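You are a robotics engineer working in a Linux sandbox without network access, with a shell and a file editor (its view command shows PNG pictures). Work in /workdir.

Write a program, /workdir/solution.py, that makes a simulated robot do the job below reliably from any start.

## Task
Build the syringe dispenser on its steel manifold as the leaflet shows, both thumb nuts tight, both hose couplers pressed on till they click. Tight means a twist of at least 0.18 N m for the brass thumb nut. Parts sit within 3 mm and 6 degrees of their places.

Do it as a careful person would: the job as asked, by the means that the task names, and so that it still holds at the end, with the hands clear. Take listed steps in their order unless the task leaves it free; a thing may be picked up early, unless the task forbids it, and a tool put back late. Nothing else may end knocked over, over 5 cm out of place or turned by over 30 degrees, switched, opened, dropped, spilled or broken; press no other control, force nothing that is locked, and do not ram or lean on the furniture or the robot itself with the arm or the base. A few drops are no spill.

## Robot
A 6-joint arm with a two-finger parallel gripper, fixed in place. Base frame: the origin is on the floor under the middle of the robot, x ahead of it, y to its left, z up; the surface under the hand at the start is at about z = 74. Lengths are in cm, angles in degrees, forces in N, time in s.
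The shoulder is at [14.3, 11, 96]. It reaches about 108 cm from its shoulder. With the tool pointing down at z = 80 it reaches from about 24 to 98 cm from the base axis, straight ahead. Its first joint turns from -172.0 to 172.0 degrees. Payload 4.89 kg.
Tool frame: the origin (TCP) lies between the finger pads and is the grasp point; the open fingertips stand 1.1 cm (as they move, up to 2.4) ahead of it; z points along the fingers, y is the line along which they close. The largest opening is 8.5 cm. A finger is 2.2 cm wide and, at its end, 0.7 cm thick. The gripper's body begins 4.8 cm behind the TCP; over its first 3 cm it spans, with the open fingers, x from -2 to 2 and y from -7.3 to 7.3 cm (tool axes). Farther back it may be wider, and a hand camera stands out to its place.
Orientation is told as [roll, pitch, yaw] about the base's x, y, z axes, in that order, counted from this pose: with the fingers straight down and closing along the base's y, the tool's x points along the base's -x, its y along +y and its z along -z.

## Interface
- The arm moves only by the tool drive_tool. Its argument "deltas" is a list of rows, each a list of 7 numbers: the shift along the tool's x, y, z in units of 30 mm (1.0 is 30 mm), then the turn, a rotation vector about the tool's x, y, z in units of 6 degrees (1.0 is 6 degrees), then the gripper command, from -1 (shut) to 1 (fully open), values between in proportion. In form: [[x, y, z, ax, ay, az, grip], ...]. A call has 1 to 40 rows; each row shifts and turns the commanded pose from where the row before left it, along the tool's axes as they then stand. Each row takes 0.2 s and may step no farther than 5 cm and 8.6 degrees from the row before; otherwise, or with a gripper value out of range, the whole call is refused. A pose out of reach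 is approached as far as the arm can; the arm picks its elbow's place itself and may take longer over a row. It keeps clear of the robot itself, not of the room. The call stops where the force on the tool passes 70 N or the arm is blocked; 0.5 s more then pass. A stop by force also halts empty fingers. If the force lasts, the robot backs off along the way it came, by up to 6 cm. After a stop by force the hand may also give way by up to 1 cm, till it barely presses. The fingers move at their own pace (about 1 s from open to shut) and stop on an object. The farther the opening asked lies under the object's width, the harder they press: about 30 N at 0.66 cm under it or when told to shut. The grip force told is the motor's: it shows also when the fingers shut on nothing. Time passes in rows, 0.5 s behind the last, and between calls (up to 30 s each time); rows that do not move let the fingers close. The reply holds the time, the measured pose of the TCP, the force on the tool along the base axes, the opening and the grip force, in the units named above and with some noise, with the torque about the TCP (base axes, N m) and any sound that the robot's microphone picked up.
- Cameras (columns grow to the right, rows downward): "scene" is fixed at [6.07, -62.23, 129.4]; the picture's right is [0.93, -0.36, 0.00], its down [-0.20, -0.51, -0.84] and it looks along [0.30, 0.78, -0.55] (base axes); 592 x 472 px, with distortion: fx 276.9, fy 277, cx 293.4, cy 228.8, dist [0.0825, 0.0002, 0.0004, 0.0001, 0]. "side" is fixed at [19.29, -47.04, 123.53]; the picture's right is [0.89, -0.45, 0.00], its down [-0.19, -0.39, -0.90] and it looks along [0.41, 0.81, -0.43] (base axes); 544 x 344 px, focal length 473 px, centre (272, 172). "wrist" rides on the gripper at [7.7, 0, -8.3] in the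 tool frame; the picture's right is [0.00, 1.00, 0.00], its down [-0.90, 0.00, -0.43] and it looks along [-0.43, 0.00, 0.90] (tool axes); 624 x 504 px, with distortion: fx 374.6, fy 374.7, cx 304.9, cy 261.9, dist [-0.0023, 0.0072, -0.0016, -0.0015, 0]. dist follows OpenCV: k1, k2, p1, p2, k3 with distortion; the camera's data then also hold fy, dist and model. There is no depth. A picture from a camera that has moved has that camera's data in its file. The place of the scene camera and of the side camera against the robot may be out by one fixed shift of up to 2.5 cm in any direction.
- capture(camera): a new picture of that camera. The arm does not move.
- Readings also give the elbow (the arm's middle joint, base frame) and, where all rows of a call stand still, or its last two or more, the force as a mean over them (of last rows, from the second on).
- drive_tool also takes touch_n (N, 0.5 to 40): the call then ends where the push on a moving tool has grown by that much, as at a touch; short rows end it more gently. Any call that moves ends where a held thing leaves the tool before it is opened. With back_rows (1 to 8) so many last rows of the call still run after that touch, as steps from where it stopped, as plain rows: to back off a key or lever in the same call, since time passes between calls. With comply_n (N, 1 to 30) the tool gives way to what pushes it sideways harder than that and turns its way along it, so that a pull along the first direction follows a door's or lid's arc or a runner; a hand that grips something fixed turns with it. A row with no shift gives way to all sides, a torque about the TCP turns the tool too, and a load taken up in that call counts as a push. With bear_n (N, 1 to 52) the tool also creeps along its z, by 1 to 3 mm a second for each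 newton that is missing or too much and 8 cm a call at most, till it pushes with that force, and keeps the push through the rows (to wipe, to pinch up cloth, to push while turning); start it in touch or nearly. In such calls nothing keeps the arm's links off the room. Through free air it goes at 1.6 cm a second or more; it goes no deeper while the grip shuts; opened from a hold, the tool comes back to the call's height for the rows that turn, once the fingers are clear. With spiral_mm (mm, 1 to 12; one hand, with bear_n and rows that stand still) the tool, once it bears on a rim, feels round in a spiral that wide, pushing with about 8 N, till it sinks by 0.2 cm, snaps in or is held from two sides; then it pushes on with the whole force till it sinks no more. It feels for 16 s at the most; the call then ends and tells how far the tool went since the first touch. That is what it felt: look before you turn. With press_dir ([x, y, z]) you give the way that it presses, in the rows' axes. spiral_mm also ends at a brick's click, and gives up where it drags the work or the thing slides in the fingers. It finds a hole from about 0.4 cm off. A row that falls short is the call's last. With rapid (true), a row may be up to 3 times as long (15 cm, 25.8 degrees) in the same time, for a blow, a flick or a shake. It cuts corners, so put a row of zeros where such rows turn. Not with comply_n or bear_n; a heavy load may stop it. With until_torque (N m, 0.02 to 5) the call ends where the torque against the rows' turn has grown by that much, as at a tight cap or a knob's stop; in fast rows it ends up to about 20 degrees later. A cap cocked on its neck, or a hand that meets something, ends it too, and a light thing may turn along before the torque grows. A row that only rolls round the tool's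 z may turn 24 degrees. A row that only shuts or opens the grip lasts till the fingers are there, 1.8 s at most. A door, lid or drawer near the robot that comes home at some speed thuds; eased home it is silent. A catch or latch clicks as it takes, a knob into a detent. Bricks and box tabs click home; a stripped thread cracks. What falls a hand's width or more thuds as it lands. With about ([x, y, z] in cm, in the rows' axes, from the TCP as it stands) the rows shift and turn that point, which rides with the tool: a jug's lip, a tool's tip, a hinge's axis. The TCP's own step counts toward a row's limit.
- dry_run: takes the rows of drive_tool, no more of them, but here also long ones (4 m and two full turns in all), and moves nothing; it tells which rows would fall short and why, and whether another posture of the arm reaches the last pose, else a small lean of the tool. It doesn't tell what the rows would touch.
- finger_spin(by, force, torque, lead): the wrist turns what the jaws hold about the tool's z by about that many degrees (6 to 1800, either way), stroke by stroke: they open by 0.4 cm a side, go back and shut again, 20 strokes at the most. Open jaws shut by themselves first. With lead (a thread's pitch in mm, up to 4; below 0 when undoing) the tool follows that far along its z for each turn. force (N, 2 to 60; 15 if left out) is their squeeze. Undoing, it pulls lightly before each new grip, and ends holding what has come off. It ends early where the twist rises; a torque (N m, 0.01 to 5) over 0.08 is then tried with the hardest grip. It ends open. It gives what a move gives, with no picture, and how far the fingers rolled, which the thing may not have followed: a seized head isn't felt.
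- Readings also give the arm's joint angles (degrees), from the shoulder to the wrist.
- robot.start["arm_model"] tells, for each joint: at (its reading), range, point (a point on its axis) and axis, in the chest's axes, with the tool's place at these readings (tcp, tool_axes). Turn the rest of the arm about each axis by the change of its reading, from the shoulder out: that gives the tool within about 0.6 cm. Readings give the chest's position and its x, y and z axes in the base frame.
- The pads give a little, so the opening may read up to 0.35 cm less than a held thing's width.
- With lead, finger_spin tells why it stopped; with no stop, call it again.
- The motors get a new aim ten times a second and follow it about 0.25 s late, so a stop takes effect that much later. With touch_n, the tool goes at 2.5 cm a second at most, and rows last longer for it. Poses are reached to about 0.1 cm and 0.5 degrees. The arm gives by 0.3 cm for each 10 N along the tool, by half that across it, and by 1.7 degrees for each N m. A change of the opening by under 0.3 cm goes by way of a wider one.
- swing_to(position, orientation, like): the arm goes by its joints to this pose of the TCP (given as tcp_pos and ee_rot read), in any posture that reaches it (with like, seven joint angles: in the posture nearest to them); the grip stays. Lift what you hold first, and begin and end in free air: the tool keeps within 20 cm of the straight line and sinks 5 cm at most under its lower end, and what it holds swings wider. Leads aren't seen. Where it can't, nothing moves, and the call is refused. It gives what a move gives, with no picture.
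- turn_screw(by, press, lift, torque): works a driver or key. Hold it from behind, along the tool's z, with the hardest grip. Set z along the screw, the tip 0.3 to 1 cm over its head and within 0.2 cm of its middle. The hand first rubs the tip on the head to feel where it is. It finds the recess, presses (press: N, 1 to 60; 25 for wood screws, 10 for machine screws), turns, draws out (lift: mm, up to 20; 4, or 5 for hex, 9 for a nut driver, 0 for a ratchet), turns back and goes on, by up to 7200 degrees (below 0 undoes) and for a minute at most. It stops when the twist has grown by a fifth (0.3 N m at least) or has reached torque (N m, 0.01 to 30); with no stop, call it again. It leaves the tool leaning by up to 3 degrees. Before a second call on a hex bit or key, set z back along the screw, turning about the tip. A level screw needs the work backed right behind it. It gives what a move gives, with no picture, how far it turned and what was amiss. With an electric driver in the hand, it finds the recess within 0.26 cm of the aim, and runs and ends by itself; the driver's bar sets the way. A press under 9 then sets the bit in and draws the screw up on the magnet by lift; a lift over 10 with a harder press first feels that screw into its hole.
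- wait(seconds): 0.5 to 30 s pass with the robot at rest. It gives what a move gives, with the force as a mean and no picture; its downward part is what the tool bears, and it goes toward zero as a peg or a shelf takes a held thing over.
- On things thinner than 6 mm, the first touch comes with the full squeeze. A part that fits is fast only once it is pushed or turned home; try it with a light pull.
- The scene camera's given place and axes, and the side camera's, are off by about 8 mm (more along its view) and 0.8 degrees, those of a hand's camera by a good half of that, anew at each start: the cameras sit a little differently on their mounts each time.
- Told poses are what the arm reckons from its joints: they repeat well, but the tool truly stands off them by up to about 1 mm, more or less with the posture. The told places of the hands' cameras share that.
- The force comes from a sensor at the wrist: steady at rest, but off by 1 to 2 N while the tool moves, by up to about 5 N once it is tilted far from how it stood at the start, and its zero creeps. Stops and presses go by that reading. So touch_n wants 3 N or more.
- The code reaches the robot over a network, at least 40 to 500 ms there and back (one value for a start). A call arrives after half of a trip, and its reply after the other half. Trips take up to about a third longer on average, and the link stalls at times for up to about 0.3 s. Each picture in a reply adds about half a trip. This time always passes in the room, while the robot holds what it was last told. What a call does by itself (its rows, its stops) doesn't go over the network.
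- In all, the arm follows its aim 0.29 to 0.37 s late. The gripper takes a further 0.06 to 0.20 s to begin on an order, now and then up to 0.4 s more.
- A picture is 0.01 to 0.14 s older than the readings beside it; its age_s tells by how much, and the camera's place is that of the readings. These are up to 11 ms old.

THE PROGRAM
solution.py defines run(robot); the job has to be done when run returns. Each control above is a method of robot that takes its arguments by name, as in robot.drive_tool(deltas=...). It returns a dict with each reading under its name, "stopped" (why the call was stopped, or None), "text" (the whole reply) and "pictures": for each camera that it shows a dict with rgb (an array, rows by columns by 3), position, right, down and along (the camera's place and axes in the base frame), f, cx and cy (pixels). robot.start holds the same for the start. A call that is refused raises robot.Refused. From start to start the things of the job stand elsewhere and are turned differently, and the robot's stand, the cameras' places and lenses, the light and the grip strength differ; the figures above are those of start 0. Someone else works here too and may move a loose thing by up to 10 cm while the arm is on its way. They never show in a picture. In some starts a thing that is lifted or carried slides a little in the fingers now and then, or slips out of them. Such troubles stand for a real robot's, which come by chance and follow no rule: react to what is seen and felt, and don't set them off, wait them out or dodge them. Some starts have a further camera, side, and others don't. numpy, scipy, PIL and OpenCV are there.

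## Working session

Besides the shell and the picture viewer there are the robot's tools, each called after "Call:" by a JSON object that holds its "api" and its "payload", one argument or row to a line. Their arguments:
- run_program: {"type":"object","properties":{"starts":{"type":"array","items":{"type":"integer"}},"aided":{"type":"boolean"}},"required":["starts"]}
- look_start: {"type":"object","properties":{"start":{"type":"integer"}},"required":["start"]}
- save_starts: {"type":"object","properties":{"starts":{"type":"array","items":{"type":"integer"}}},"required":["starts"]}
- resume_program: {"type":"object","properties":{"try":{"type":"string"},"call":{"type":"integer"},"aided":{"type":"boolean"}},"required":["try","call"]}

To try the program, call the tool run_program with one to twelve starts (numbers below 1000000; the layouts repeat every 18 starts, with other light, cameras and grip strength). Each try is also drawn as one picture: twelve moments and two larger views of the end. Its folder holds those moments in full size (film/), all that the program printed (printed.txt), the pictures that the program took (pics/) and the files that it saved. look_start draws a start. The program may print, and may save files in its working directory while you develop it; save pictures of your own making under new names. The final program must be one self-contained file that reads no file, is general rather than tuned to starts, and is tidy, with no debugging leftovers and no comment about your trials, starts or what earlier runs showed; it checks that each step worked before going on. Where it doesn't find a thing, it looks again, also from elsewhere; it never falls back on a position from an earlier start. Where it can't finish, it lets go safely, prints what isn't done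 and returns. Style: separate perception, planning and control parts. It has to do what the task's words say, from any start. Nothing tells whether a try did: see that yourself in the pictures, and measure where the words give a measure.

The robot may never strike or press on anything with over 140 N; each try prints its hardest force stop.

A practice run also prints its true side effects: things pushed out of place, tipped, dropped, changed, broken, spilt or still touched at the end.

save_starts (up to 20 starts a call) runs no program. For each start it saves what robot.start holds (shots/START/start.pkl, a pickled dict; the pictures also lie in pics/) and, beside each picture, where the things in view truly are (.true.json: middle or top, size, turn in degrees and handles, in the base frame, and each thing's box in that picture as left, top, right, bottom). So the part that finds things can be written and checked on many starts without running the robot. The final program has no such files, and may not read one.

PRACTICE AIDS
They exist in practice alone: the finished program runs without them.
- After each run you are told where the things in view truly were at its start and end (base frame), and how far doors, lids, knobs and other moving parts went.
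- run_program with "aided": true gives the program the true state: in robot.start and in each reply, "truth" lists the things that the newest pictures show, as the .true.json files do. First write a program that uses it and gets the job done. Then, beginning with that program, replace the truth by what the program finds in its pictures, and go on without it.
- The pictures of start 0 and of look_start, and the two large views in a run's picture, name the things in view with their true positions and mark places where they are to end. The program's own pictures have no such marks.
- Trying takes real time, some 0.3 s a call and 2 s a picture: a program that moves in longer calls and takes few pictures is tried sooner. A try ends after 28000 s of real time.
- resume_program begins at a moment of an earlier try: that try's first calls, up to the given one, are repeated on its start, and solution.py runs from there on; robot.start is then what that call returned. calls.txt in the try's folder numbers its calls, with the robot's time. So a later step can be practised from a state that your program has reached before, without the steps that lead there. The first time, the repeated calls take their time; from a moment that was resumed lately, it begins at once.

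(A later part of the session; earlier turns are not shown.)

View /tmp/v1.png

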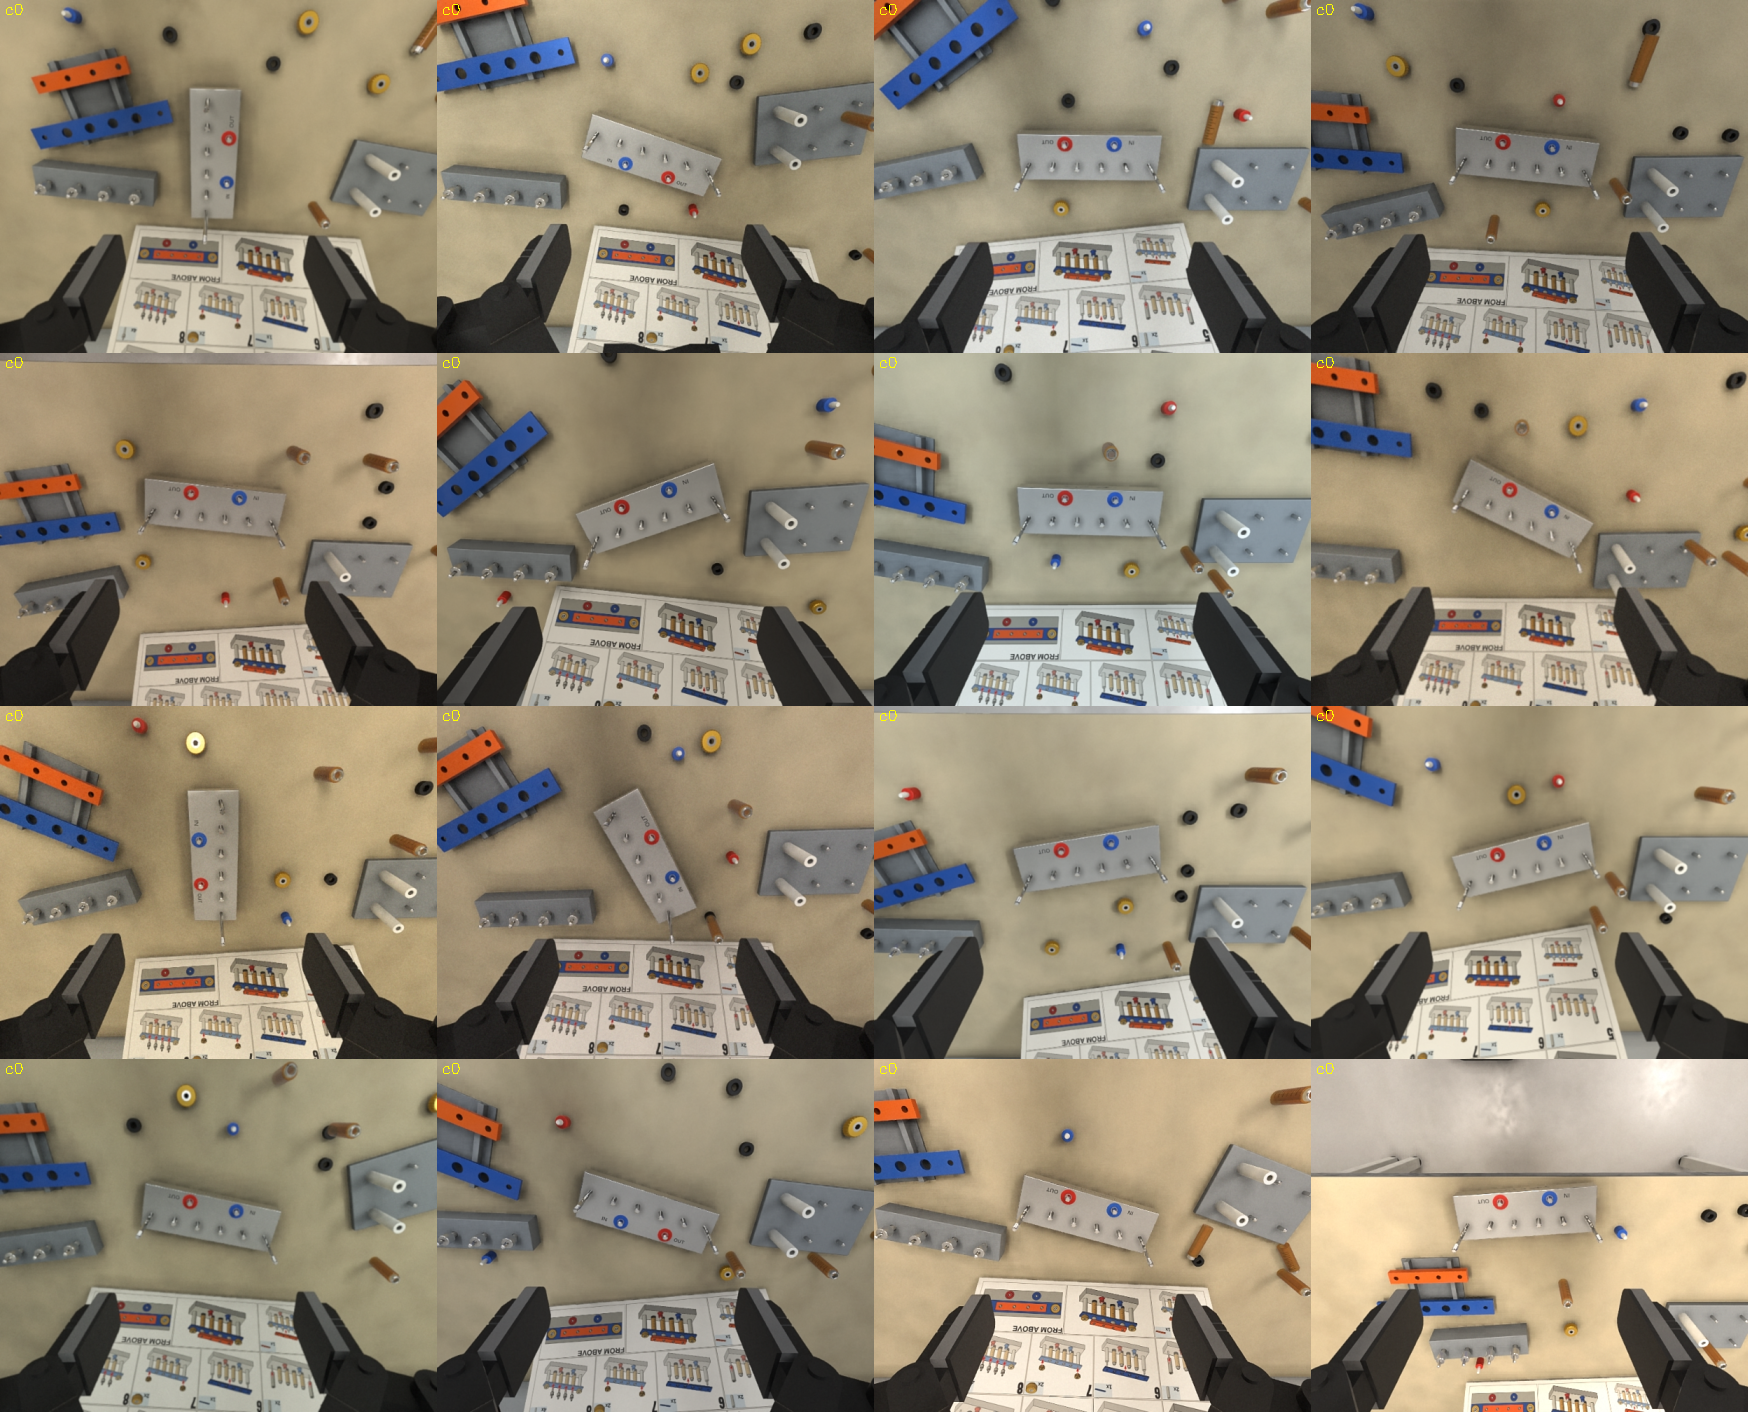

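```bash
cd /workdir; ls; ls dev runs; cat dev/base.py; cat dev/meas_core.py
```

```text
dev
pics
runs
shots
solution.py
start0
dev:
base.py
meas1.py
meas2.py
meas3.py
meas4.py
meas_core.py
mont.py
src

runs:
002_start4
003_start4
004_start4
005_start4
007_start0
008_start0
008_start1
008_start2
008_start5
009_start201
009_start202
009_start204
009_start205
009_start206
009_start207
009_start208
009_start209
009_start210
009_start211
009_start212
009_start214
import numpy as np, cv2, pickle, time
from scipy.spatial.transform import Rotation as Rot
R0 = np.diag([-1.0, 1.0, -1.0])
def rpy(r,p,y): return Rot.from_euler('xyz',[r,p,y],degrees=True).as_matrix()@R0
def to_rpy(R): return Rot.from_matrix(R@R0).as_euler('xyz',degrees=True)
class Arm:
    def __init__(s,robot):
        s.r=robot; s.take(robot.start); s.grip=1.0; s.sync()
    def take(s,rep):
        s.last=rep; return rep
    def sync(s):
        s.p=np.array(s.last['tcp_pos'],float); s.e=np.array(s.last['ee_rot'],float)
    def rows(s,p,e,step=4.5,ang=8.0):
        n=int(max(1,np.ceil(np.linalg.norm(p-s.p)/step),np.ceil(np.linalg.norm(e-s.e)/ang)))
        out=[];Rc=rpy(*s.e)
        for i in range(n):
            Rn=rpy(*(s.e+(e-s.e)*(i+1)/n))
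            out.append([*(Rc.T@(p-s.p)/n/3.0),*(Rot.from_matrix(Rc.T@Rn).as_rotvec(degrees=True)/6.0),s.grip]); Rc=Rn
        return [[float(v) for v in r] for r in out]
    def go(s,p,e=None,grip=None,step=4.5,still=0,**kw):
        if grip is not None: s.grip=grip
        e=s.e if e is None else np.array(e,float); p=np.array(p,float)
        rows=s.rows(p,e,step)+[[0,0,0,0,0,0,s.grip]]*still
        rep=s.take(s.r.drive_tool(deltas=rows,**kw))
        s.p=p;s.e=e
        if rep['stopped']: print('STOP',rep['stopped']); s.sync()
        return rep
    def gap(s,w):
        return s.go(s.p,grip=max(-1,min(1,w/4.25-1)))
    def snap(s,name,cam='wrist'):
        rep=s.r.capture(camera=cam); s.cap=rep; rep=dict(rep,last=s.last)
        pickle.dump(rep,open(f'{name}.pkl','wb'))
        cv2.imwrite(f'{name}.png',rep['pictures'][cam]['rgb'][...,::-1])
        return rep['pictures'][cam]
def brief(r): return ' '.join(f'{k}={r[k]}' for k in ['clock','tcp_pos','ee_rot','force','moment','finger_gap','grasp_force','stopped'])
import numpy as np, cv2, pickle
from scipy.spatial.transform import Rotation as Rot
from scipy.optimize import least_squares
from scipy.ndimage import map_coordinates
R0=np.diag([-1.,1,-1])
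def rz(a): return Rot.from_euler('z',a,degrees=True).as_matrix()
class View:
    def __init__(s,f):
        d=pickle.load(open(f,'rb')); c=d['pictures']['wrist']; s.name=f; s.last=d.get('last',d)
        s.rgb=c['rgb']; I=s.rgb.astype('f4'); 
        s.F=np.dstack([I.mean(2),1.2*(I[...,0]-I[...,1]),1.2*(I[...,2]-I[...,:2].mean(2))])
        s.F=cv2.GaussianBlur(s.F,(0,0),0.6)
        s.C=Rot.from_matrix(np.array([c['right'],c['down'],c['along']]).T).as_matrix(); s.p=np.array(c['position'],float); s.c=c
        s.gap=s.last['finger_gap']
        s.Rt=Rot.from_euler('xyz',s.last['ee_rot'],degrees=True).as_matrix()@R0; s.pt=np.array(s.last['tcp_pos'])
    def pose(s,m): return s.C@Rot.from_rotvec(m[3:6],degrees=True).as_matrix(), s.p+s.C@m[:3]
    def proj(s,P,m):
        C,p=s.pose(m); Q=(P-p)@C; x=Q[:,0]/Q[:,2]; y=Q[:,1]/Q[:,2]; k1,k2,p1,p2,k3=s.c['dist']; r=x*x+y*y
        g=(1+r*(k1+m[7]/100+r*(k2+r*k3)))*(1+m[6]/100)
        return np.c_[s.c['f']*(x*g+2*p1*x*y+p2*(r+2*x*x))+s.c['cx']+m[8], s.c['fy']*(y*g+p1*(r+2*y*y)+2*p2*x*y)+s.c['cy']+m[9]]
def circ(x,y,z,r,n=24):
    a=np.arange(n)*2*np.pi/n
    return np.c_[x+r*np.cos(a),y+r*np.sin(a),z+0*a],np.c_[-np.sin(a),np.cos(a),0*a]
def line(a,b,n=12):
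    a=np.array(a,float);b=np.array(b,float);t=(np.arange(n)+.5)/n
    return a+t[:,None]*(b-a),np.tile((b-a)/np.linalg.norm(b-a),(n,1))
def edges(prims,eye):
    E=[]
    for p in prims:
        if p[0]=='o': E.append(circ(*p[1:5]))
        elif p[0]=='c':
            _,x,y,z0,z1,r=p[:6]; opt=p[6] if len(p)>6 else 'tbs'
            if 't' in opt:E.append(circ(x,y,z1,r))
            if 'b' in opt:E.append(circ(x,y,z0,r))
            d=np.hypot(eye[0]-x,eye[1]-y); a0=np.arctan2(eye[1]-y,eye[0]-x); da=np.arccos(min(r/d,1))
            if 's' in opt:
              for a in (a0+da,a0-da): E.append(line([x+r*np.cos(a),y+r*np.sin(a),z0],[x+r*np.cos(a),y+r*np.sin(a),z1],8))
        elif p[0]=='b':
            _,x0,x1,y0,y1,z0,z1=p[:7]; opt=p[7] if len(p)>7 else 'tbs'
            c=[(x0,y0),(x1,y0),(x1,y1),(x0,y1)]
            for i in range(4):
                if 't' in opt:E.append(line([*c[i],z1],[*c[(i+1)%4],z1],16))
                if 'b' in opt:E.append(line([*c[i],z0],[*c[(i+1)%4],z0],16))
                if 's' in opt:E.append(line([*c[i],z0],[*c[i],z1],6))
    return np.vstack([e[0] for e in E]),np.vstack([e[1] for e in E])
def hidden(P,eye,prims,sh=0.015):
    D=eye-P; H=np.zeros(len(P),bool)
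    with np.errstate(all='ignore'):
      for p in prims:
        if p[0]=='c':
            _,x,y,z0,z1,r=p[:6]; r=r-sh*.3
            a=(D[:,:2]**2).sum(1); o=P[:,:2]-[x,y]; b=(o*D[:,:2]).sum(1); disc=b*b-a*((o*o).sum(1)-r*r)
            lo=(-b-np.sqrt(disc))/a; hi=(-b+np.sqrt(disc))/a
            ta=(z0+sh-P[:,2])/D[:,2]; tb=(z1-sh-P[:,2])/D[:,2]
            H|=np.maximum(np.maximum(lo,np.minimum(ta,tb)),0)<np.minimum(np.minimum(hi,np.maximum(ta,tb)),1)
        elif p[0]=='b':
            A=np.array(p[1:7:2])+sh;B=np.array(p[2:7:2])-sh
            ta=(A-P)/D;tb=(B-P)/D
            H|=np.maximum(np.minimum(ta,tb).max(1),0)<np.minimum(np.maximum(ta,tb).min(1),1)
    return H
def search(v,uv,nrm,reach):
    s=np.arange(-reach-1,reach+1.01,0.5); tan=np.c_[-nrm[:,1],nrm[:,0]]
    pr=0
    for k in (-1,0,1):
        q=uv[:,None]+s[None,:,None]*nrm[:,None]+k*tan[:,None]
        pr=pr+cv2.remap(v.F,q[...,0].astype('f4'),q[...,1].astype('f4'),cv2.INTER_CUBIC)/3
    g=np.linalg.norm(pr[:,2:]-pr[:,:-2],axis=2); s=s[1:-1]
    pk=(g[:,1:-1]>=g[:,:-2])&(g[:,1:-1]>g[:,2:])
    sc=np.where(pk,g[:,1:-1]*np.exp(-0.5*(s[1:-1]/reach)**2),0); i=sc.argmax(1)+1; n=np.arange(len(uv))
    a,b,c=g[n,i-1],g[n,i],g[n,i+1]
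    off=s[i]+0.25*(a-c)/np.minimum(a-2*b+c,-1e-6)
    return off,np.where(sc.max(1)>0,b,0)
def solve(items,par,free,reaches=(8,5,3,2,2),prior=None,draw=None):
    """items: list of (view, fn(par,view)->(prims,R,t)); par: dict"""
    M=['mx','my','mz','ma','mb','mc','mf','mk','mu','mv']
    def pts(par,v,fn):
        prims,R,t=fn(par,v); m=np.array([par[k] for k in M]); eye=(v.pose(m)[1]-t)@R
        P,T=edges(prims,eye); return prims,P,T,eye,R,t,m
    for reach in reaches:
        obs=[]
        for v,fn in items:
            prims,P,T,eye,R,t,m=pts(par,v,fn); W=P@R.T+t
            uv=v.proj(W,m); tn=v.proj(W+0.01*T@R.T,m)-uv; ln=np.linalg.norm(tn,axis=1); tn/=ln[:,None]; nr=np.c_[-tn[:,1],tn[:,0]]
            ok=~hidden(P,eye,prims)&(uv>6).all(1)&(uv<[618,498]).all(1)
            if 'finger' not in fn.__name__:
                dark=cv2.dilate(((v.rgb.max(2)<75)&(np.arange(504)[:,None]>300)).astype('u1'),np.ones((21,21)))
                ok&=dark[uv[:,1].clip(0,503).astype(int),uv[:,0].clip(0,623).astype(int)]==0
            off,g=search(v,uv,nr,reach); w=np.clip((g-3)/15,0,1)*ok
            obs.append((uv+off[:,None]*nr,nr,w,ok))
        def res(x):
            q=dict(par,**dict(zip(free,x))); out=[]
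            for (v,fn),(tg,nr,w,ok) in zip(items,obs):
                prims,P,T,eye,R,t,m=pts(q,v,fn); k=w>0
                out.append(((v.proj(P[k]@R.T+t,m)-tg[k])*nr[k]).sum(1)*np.sqrt(w[k]))
            out.append(np.array([(q[k]-par[k])*0.3 for k in free]))
            return np.concatenate(out)
        r=least_squares(res,[par[k] for k in free],loss='cauchy',f_scale=max(0.4,reach/4),max_nfev=8)
        par=dict(par,**dict(zip(free,r.x)))
    print('rms med',np.median(abs(r.fun)).round(3),{k:float(round(par[k],3)) for k in free})
    if draw:
        tiles=[]
        for v,fn in items:
            prims,P,T,eye,R,t,m=pts(par,v,fn); uv=v.proj(P@R.T+t,m); uv=uv[~hidden(P,eye,prims)&(uv>0).all(1)&(uv<[623,503]).all(1)]
            if len(uv)==0: continue
            lo=(uv.min(0)-8).clip(0).astype(int); hi=(uv.max(0)+8).astype(int); im=v.rgb[lo[1]:hi[1],lo[0]:hi[0],::-1]
            k=min(draw[1]/im.shape[1],draw[2]/im.shape[0]); im=cv2.resize(im,None,fx=k,fy=k,interpolation=cv2.INTER_CUBIC)
            for q in ((uv-lo+.5)*k-.5): cv2.circle(im,(int(round(q[0])),int(round(q[1]))),1,(0,255,0),-1)
            im=im[:draw[2],:draw[1]]; tiles.append(cv2.copyMakeBorder(im,0,draw[2]-im.shape[0],0,draw[1]-im.shape[1],0))
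        c=draw[3]
        while len(tiles)%c: tiles.append(0*tiles[0])
        cv2.imwrite(draw[0],np.vstack([np.hstack(tiles[i:i+c]) for i in range(0,len(tiles),c)]))
    return par
```

```bash
cd /workdir; cat solution.py; cat dev/meas4.py; cat dev/mont.py; ls runs/009_start201 runs/009_start201/*/ | head -100
```

```text
import numpy as np, cv2, pickle, time
from scipy.spatial.transform import Rotation as Rot
R0 = np.diag([-1.0, 1.0, -1.0])
def rpy(r,p,y): return Rot.from_euler('xyz',[r,p,y],degrees=True).as_matrix()@R0
def to_rpy(R): return Rot.from_matrix(R@R0).as_euler('xyz',degrees=True)
class Arm:
    def __init__(s,robot):
        s.r=robot; s.take(robot.start); s.grip=1.0; s.sync()
    def take(s,rep):
        s.last=rep; return rep
    def sync(s):
        s.p=np.array(s.last['tcp_pos'],float); s.e=np.array(s.last['ee_rot'],float)
    def rows(s,p,e,step=4.5,ang=8.0):
        n=int(max(1,np.ceil(np.linalg.norm(p-s.p)/step),np.ceil(np.linalg.norm(e-s.e)/ang)))
        out=[];Rc=rpy(*s.e)
        for i in range(n):
            Rn=rpy(*(s.e+(e-s.e)*(i+1)/n))
            out.append([*(Rc.T@(p-s.p)/n/3.0),*(Rot.from_matrix(Rc.T@Rn).as_rotvec(degrees=True)/6.0),s.grip]); Rc=Rn
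        return [[float(v) for v in r] for r in out]
    def go(s,p,e=None,grip=None,step=4.5,still=0,**kw):
        if grip is not None: s.grip=grip
        e=s.e if e is None else np.array(e,float); p=np.array(p,float)
        rows=s.rows(p,e,step)+[[0,0,0,0,0,0,s.grip]]*still
        rep=s.take(s.r.drive_tool(deltas=rows,**kw))
        s.p=p;s.e=e
        if rep['stopped']: print('STOP',rep['stopped']); s.sync()
        return rep
    def gap(s,w):
        return s.go(s.p,grip=max(-1,min(1,w/4.25-1)))
    def snap(s,name,cam='wrist'):
        rep=s.r.capture(camera=cam); s.cap=rep; rep=dict(rep,last=s.last)
        pickle.dump(rep,open(f'{name}.pkl','wb'))
        cv2.imwrite(f'{name}.png',rep['pictures'][cam]['rgb'][...,::-1])
        return rep['pictures'][cam]
def brief(r): return ' '.join(f'{k}={r[k]}' for k in ['clock','tcp_pos','ee_rot','force','moment','finger_gap','grasp_force','stopped'])
def run(robot):
    a=Arm(robot)
    T={}
    def note():
        for t in a.cap.get('truth') or []: T[(t['name'],round(t['centre'][0]),round(t['centre'][1]))]=t
    M=[t for t in robot.start['truth'] if 'manifold' in t['name']][0]['centre']
    a.go([a.p[0],a.p[1],118])
    ys=[-45,-15,15,45]
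    if a.p[1]>0: ys=ys[::-1]
    for i,y in enumerate(ys):
        a.go([46,y,120]); a.snap(f'o{i}'); note()
    a.go([M[0]-6,M[1],106]); a.snap('c0'); note()
    for i,yaw in enumerate((0,-100,100)):
        a.go([M[0],M[1],94],[0,0,yaw]); a.snap(f'c{i+1}'); note()
    a.go([M[0],M[1],108],[0,0,0])
    k=0
    for dx,dys in ((-18,(-27,0,25,48)),(0,(46,23,-3,-28))):
        for dy in dys:
            a.go([M[0]+dx,M[1]+dy,108]); a.snap(f's{k}'); note(); k+=1
    pickle.dump(list(T.values()),open('truth.pkl','wb'))
from meas1 import *
par=pickle.load(open('/tmp/par2.pkl','rb')); par.update(mf=0,mk=0,mu=0,mv=0,PX=63.07,PY=-15.83,PA=-56.7,BX=57.19,BY=-19.7,BA=-56.7,th=11.1,tr=.27)
M='mx my mz ma mb mc'.split()
def plate(p,v): return [('b',-10.5,10.5,-1.6,1.6,1.6,2.2)]+[('o',k*3.6,0,2.2,.74) for k in (-1.5,-.5,.5,1.5)]+[('o',k*9,0,2.2,.365) for k in (-1,1)],rz(p['PA']),np.array([p['PX'],p['PY'],p['Z']])
def bar(p,v): return [('b',-6.6,6.6,-1.1,1.1,1.6,2.6)]+[('o',k*3.6,0,2.6,.385) for k in (-1.5,-.5,.5,1.5)],rz(p['BA']),np.array([p['BX'],p['BY'],p['Z']])
it=[(V[n],man) for n in 'm0 m1 m2 m3 m4 g0'.split()]+[(V[n],f) for n in 'c0 c1 g2'.split() for f in (plate,bar)]
F='X Y A H Z PX PY PA BX BY BA'.split()
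p0=solve(it,par,M+F,reaches=(3,2,2))
p1=solve(it,par,M+F+['mf'],reaches=(3,2,2))
p2=solve(it,p1,M+F+['mf','mk'],reaches=(2,2))
p2=solve(it,p1,M+F+['mf','mk','mu','mv'],reaches=(2,2,2))
pickle.dump(p1,open('/tmp/par3.pkl','wb'))
for n in ('a0','a1','a2','a3'): V[n]=View(f'/workdir/runs/003_start4/{n}.pkl')
m=np.array([p1[k] for k in M+['mf','mk','mu','mv']])
def ray(n,u,v):
    w=V[n]; C,p=w.pose(m); K=np.array([[w.c['f']*(1+m[6]/100),0,w.c['cx']],[0,w.c['fy']*(1+m[6]/100),w.c['cy']],[0,0,1]])
    x=cv2.undistortPoints(np.array([[[u,v]]],float),K,w.c['dist'])[0,0]; return p,C@[*x,1]
def at(n,u,v,z): p,d=ray(n,u,v); return (p+d*(z-p[2])/d[2]).round(2)
def tri(*obs):
    A=np.zeros((3,3));b=np.zeros(3)
    for o in obs:
        p,d=ray(*o); d=d/np.linalg.norm(d); Q=np.eye(3)-np.outer(d,d); A+=Q;b+=Q@p
    return np.linalg.solve(A,b).round(2)
print('coupler',at('b0',307,93,77),'nut',at('o0',379,176,75.4))
print('board',[at('s0',*q,75.2) for q in ((252,166),(568,144),(531,317),(270,331))],[at('s0',*q,76.4) for q in ((411,208),(518,200),(406,304),(500,298))])
f=lambda x,y:(623-x/2.4,503-y/2.4)
print('leaflet',tri(('a1',*f(238,764)),('a2',*f(265,914))),tri(('a1',*f(1120,843)),('a2',*f(1450,1033))),tri(('a1',*f(1108,210)),('a2',*f(1418,197))),tri(('a1',*f(637,207)),('a2',*f(782,192))))
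print(ray('a2',*f(1490,130)))
print('rest',[at('c0',*q,74.5) for q in ((218,118),(385,115))],[at('c0',*q,75.6) for q in ((231,121),(243,121),(358,118),(371,118),(248,300),(361,299))])
import sys,cv2,numpy as np
# usage: mont.py out cols scale files...
out,cols,sc=sys.argv[1],int(sys.argv[2]),float(sys.argv[3])
ims=[]
for f in sys.argv[4:]:
    crop=None
    if ':' in f: f,c=f.split(':'); crop=[int(v) for v in c.split(',')]
    i=cv2.imread(f)
    if crop: i=i[crop[1]:crop[3],crop[0]:crop[2]]
    i=cv2.resize(i,None,fx=sc,fy=sc,interpolation=cv2.INTER_CUBIC if sc>1 else cv2.INTER_AREA)
    cv2.putText(i,f.split('/')[-1][:-4],(4,14),0,0.5,(0,255,255),1); ims.append(i)
H=max(i.shape[0] for i in ims);W=max(i.shape[1] for i in ims)
ims=[cv2.copyMakeBorder(i,0,H-i.shape[0],0,W-i.shape[1],0) for i in ims]
while len(ims)%cols: ims.append(np.zeros_like(ims[0]))
cv2.imwrite(out,np.vstack([np.hstack(ims[r:r+cols]) for r in range(0,len(ims),cols)]))
runs/009_start201:
c0.pkl
c0.png
c1.pkl
c1.png
c2.pkl
c2.png
c3.pkl
c3.png
calls.txt
film
film.png
o0.pkl
o0.png
o1.pkl
o1.png
o2.pkl
o2.png
o3.pkl
o3.png
pics
printed.txt
s0.pkl
s0.png
s1.pkl
s1.png
s2.pkl
s2.png
s3.pkl
s3.png
s4.pkl
s4.png
s5.pkl
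s5.png
s6.pkl
s6.png
s7.pkl
s7.png
solution.py
truth.pkl

runs/009_start201/film/:
00_0s.png
01_7s.png
02_13s.png
03_18s.png
04_24s.png
05_31s.png
06_31s.png
07_37s.png
08_43s.png
09_49s.png
10_54s.png
11_58s.png

runs/009_start201/pics/:
000_scene.json
000_scene.png
000_side.json
000_side.png
000_wrist.json
000_wrist.png
003_wrist.json
003_wrist.png
006_wrist.json
006_wrist.png
008_wrist.json
008_wrist.png
011_wrist.json
011_wrist.png
013_wrist.json
013_wrist.png
016_wrist.json
016_wrist.png
019_wrist.json
019_wrist.png
022_wrist.json
022_wrist.png
026_wrist.json
026_wrist.png
028_wrist.json
028_wrist.png
031_wrist.json
031_wrist.png
033_wrist.json
033_wrist.png
036_wrist.json
036_wrist.png
038_wrist.json
038_wrist.png
041_wrist.json
041_wrist.png
043_wrist.json
043_wrist.png
```

```bash
cd /workdir; ls dev/src; python3 dev/mont.py /tmp/a.png 4 0.62 runs/009_start201/{o0,o1,o2,o3,c0,c1,c2,c3,s0,s1,s2,s3,s4,s5,s6,s7}.png; python3 -c "
import pickle
for t in pickle.load(open('runs/009_start201/truth.pkl','rb')): print(t)
"; cat runs/009_start201/calls.txt | head -20
```

```text
{'name': 'dispenser manifold', 'centre': [57.6, 20.0, 79.6], 'size': [21.0, 7.2, 11.2], 'yaw': -96.0, 'tilt': 0, 'foot_top_z': [74.0, 85.2]}
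{'name': 'seal ring', 'centre': [46.2, 54.5, 74.5], 'size': [1.9, 1.8, 1.0], 'yaw': 47.0, 'tilt': 0, 'foot_top_z': [74.0, 75.0]}
{'name': 'amber barrel', 'centre': [50.4, 43.1, 77.2], 'size': [1.8, 1.7, 6.3], 'yaw': -44.0, 'tilt': 0, 'foot_top_z': [74.0, 80.3]}
{'name': 'plunger', 'centre': [72.1, 1.4, 77.8], 'size': [1.6, 1.6, 6.7], 'yaw': -77.0, 'tilt': 0, 'foot_top_z': [74.5, 81.2]}
{'name': 'seal ring', 'centre': [43.9, 41.9, 74.5], 'size': [1.9, 1.8, 1.0], 'yaw': -118.0, 'tilt': 0, 'foot_top_z': [74.0, 75.0]}
{'name': 'amber barrel', 'centre': [49.4, 31.5, 77.2], 'size': [1.8, 1.7, 6.3], 'yaw': -54.0, 'tilt': 0, 'foot_top_z': [74.0, 80.3]}
{'name': 'plunger', 'centre': [73.1, -3.1, 77.8], 'size': [1.6, 1.6, 6.7], 'yaw': -77.0, 'tilt': 0, 'foot_top_z': [74.5, 81.2]}
{'name': 'seal ring', 'centre': [60.4, 45.6, 74.5], 'size': [1.9, 1.8, 1.0], 'yaw': -122.0, 'tilt': 0, 'foot_top_z': [74.0, 75.0]}
{'name': 'amber barrel', 'centre': [65.5, 58.8, 77.2], 'size': [1.8, 1.7, 6.3], 'yaw': -46.0, 'tilt': 0, 'foot_top_z': [74.0, 80.3]}
{'name': 'plunger', 'centre': [74.2, -7.6, 77.8], 'size': [1.6, 1.6, 6.7], 'yaw': -77.0, 'tilt': 0, 'foot_top_z': [74.5, 81.2]}
{'name': 'seal ring', 'centre': [54.5, 46.6, 74.5], 'size': [1.9, 1.8, 1.0], 'yaw': 114.0, 'tilt': 0, 'foot_top_z': [74.0, 75.0]}
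{'name': 'amber barrel', 'centre': [72.4, 31.9, 77.2], 'size': [1.8, 1.7, 6.3], 'yaw': 13.0, 'tilt': 0, 'foot_top_z': [74.0, 80.3]}
{'name': 'plunger', 'centre': [75.2, -12.1, 77.8], 'size': [1.6, 1.6, 6.7], 'yaw': -77.0, 'tilt': 0, 'foot_top_z': [74.5, 81.2]}
{'name': 'clamp plate', 'centre': [61.5, -5.6, 75.9], 'size': [21.0, 3.2, 0.6], 'yaw': -82.0, 'tilt': 0, 'foot_top_z': [75.6, 76.2]}
{'name': 'drive bar', 'centre': [54.5, -6.6, 76.1], 'size': [13.2, 2.2, 1.0], 'yaw': -82.0, 'tilt': 0, 'foot_top_z': [75.6, 76.6]}
{'name': 'spacer sleeve', 'centre': [66.2, 39.7, 78.5], 'size': [1.6, 1.5, 6.6], 'yaw': -92.0, 'tilt': 0, 'foot_top_z': [75.2, 81.8]}
1 1.5 s drive_tool
2 3.5 s drive_tool
3 3.9 s capture
4 6.6 s drive_tool
5 7.0 s capture
6 9.6 s drive_tool
7 10.0 s capture
8 12.8 s drive_tool
9 13.2 s capture
10 17.6 s drive_tool
11 17.9 s capture
12 19.8 s drive_tool
13 20.2 s capture
14 24.0 s drive_tool
15 24.4 s capture
16 30.6 s drive_tool
17 31.0 s capture
18 34.8 s drive_tool
19 37.5 s drive_tool
20 37.8 s capture
```

View /tmp/a.png

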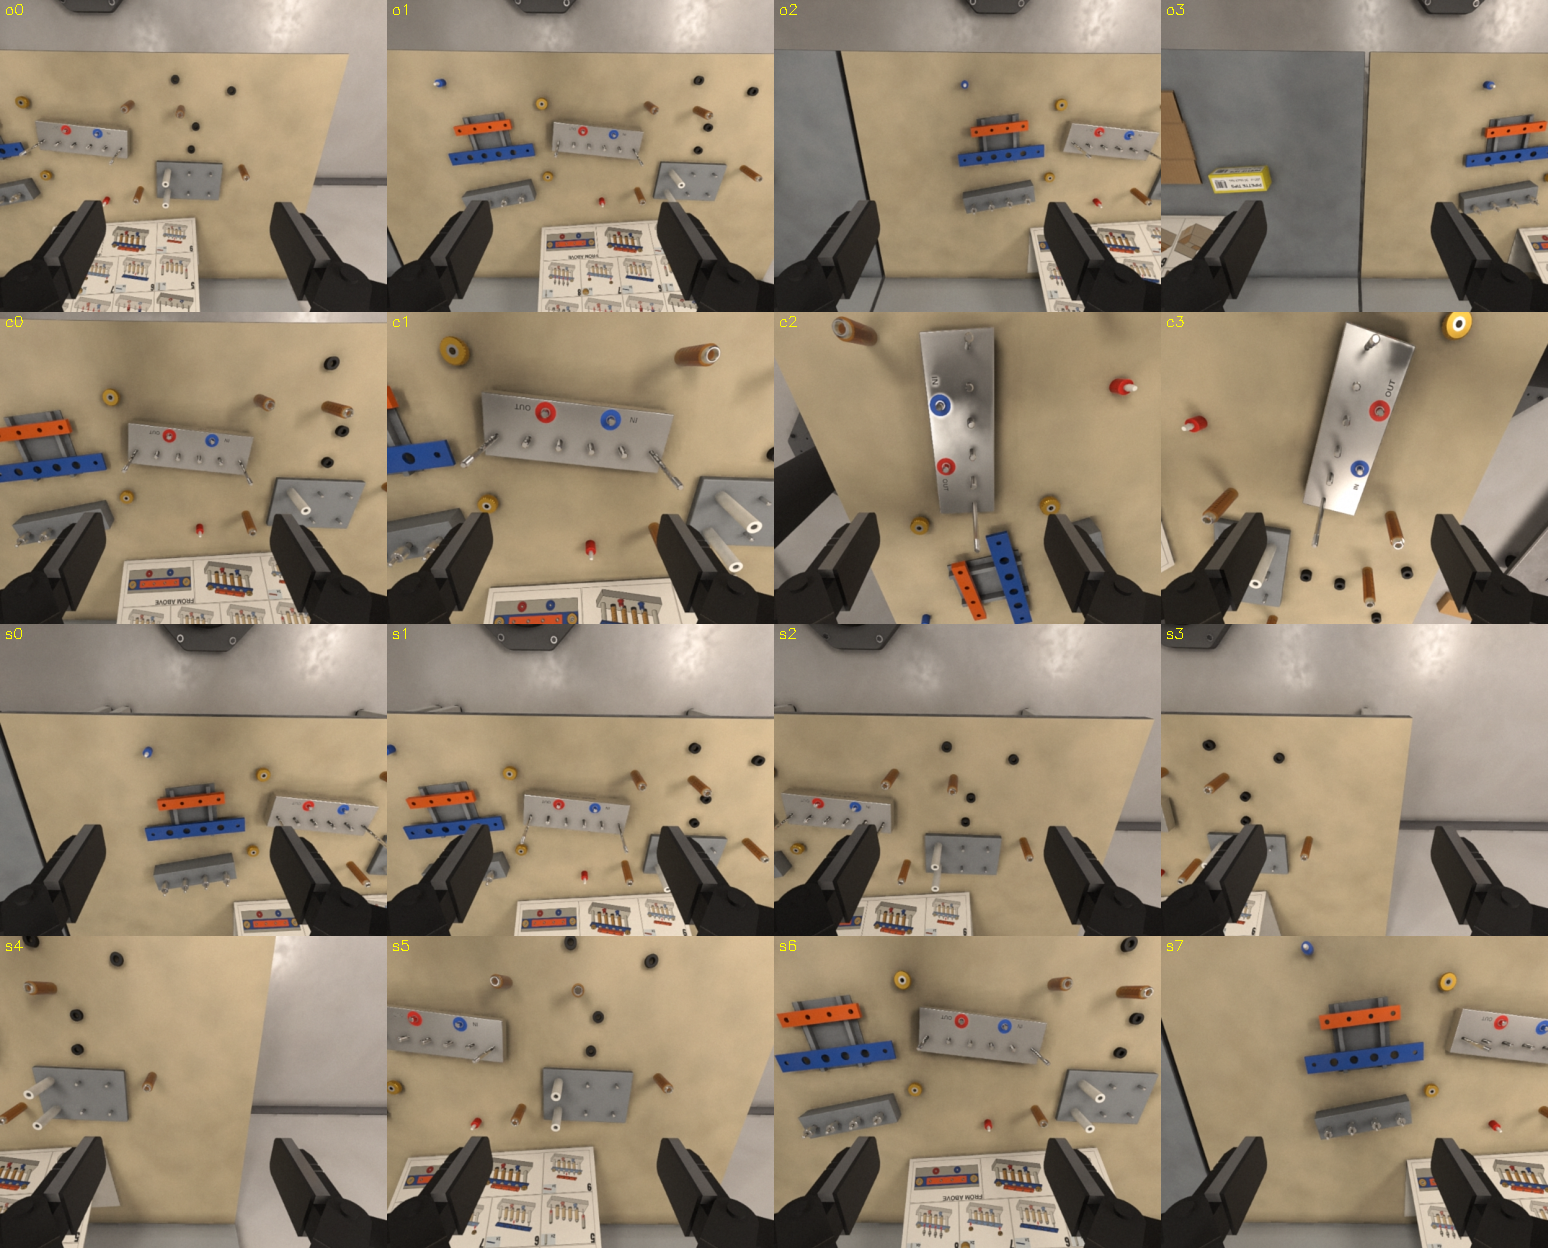

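View /workdir/start0/pics/000_scene.png

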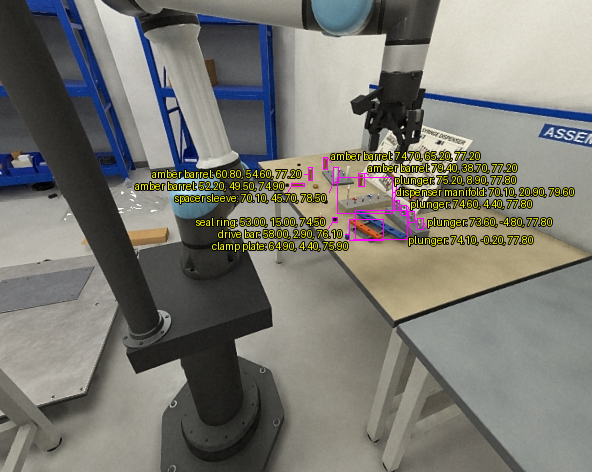

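```bash
cd /workdir; python3 dev/mont.py /tmp/a.png 3 0.8 runs/005_start4/{b0,b1,o0,o1,r0,s0}.png; python3 dev/mont.py /tmp/b.png 4 4 runs/009_start201/c2.png:520,80,620,160 runs/009_start201/c3.png:0,140,100,220 runs/009_start201/c1.png:60,20,160,100 runs/009_start201/c1.png:110,270,210,350 runs/009_start201/c2.png:180,300,280,380 runs/009_start201/c2.png:400,270,500,350 runs/009_start201/c1.png:280,340,380,420 runs/009_start201/c3.png:440,0,540,80; cat dev/meas1.py
```

```text
from meas_core import *
D='/workdir/runs/005_start4/'
V={n:View(D+n+'.pkl') for n in 'm0 m1 m2 m3 m4 p0 p1 c0 c1 b0 b1 s0 r0 o0 o1 g4 g2 g0'.split()}
par=dict(mx=0,my=0,mz=0,ma=0,mb=0,mc=0,X=69.3,Y=7.1,Z=74,A=-70,L=10.5,W=3.6,H=2.4,ry=1.4,py=-2.2,px=3.6,rd=1.1,sp=3.6,sx=9.0,sh=2.0,sr=0.35,ph=1.3,pr=0.35,tr=0.3,th=11.2,r2=.25)
def man(p,v):
    pr=[('b',-p['L'],p['L'],-p['W'],p['W'],0,p['H'],'t')]
    for s in (-1,1):
        pr+=[('o',s*p['px'],p['py'],p['H']+.01,p['rd'])]
        pr+=[('c',s*p['sx'],p['ry'],p['H'],p['th']-1.6,p['r2'],'s'),('c',s*p['sx'],p['ry'],p['th']-1.6,p['th'],p['tr'],'ts'),('c',s*p['px'],p['py'],p['H'],p['H']+p['ph'],p['pr'],'ts')]
    for k in (-1.5,-.5,.5,1.5): pr+=[('c',k*p['sp'],p['ry'],p['H'],p['H']+p['sh'],p['sr'],'ts')]
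    return pr,rz(p['A']),np.array([p['X'],p['Y'],p['Z']])
if __name__=='__main__':
    it=[(V[n],man) for n in 'm0 m1 m2 m3 m4 g0'.split()]
    par=solve(it,par,'mx my mz ma mb mc X Y Z A'.split(),reaches=(10,8,5))
    par=solve(it,par,'mx my mz ma mb mc X Y Z A ry py px rd'.split(),reaches=(5,4,3))
    par=solve(it,par,[k for k in par if k not in('H',)],reaches=(3,3,2,2),draw=('/tmp/v1.png',900,400,2))
    pickle.dump(par,open('/tmp/par.pkl','wb'))
```

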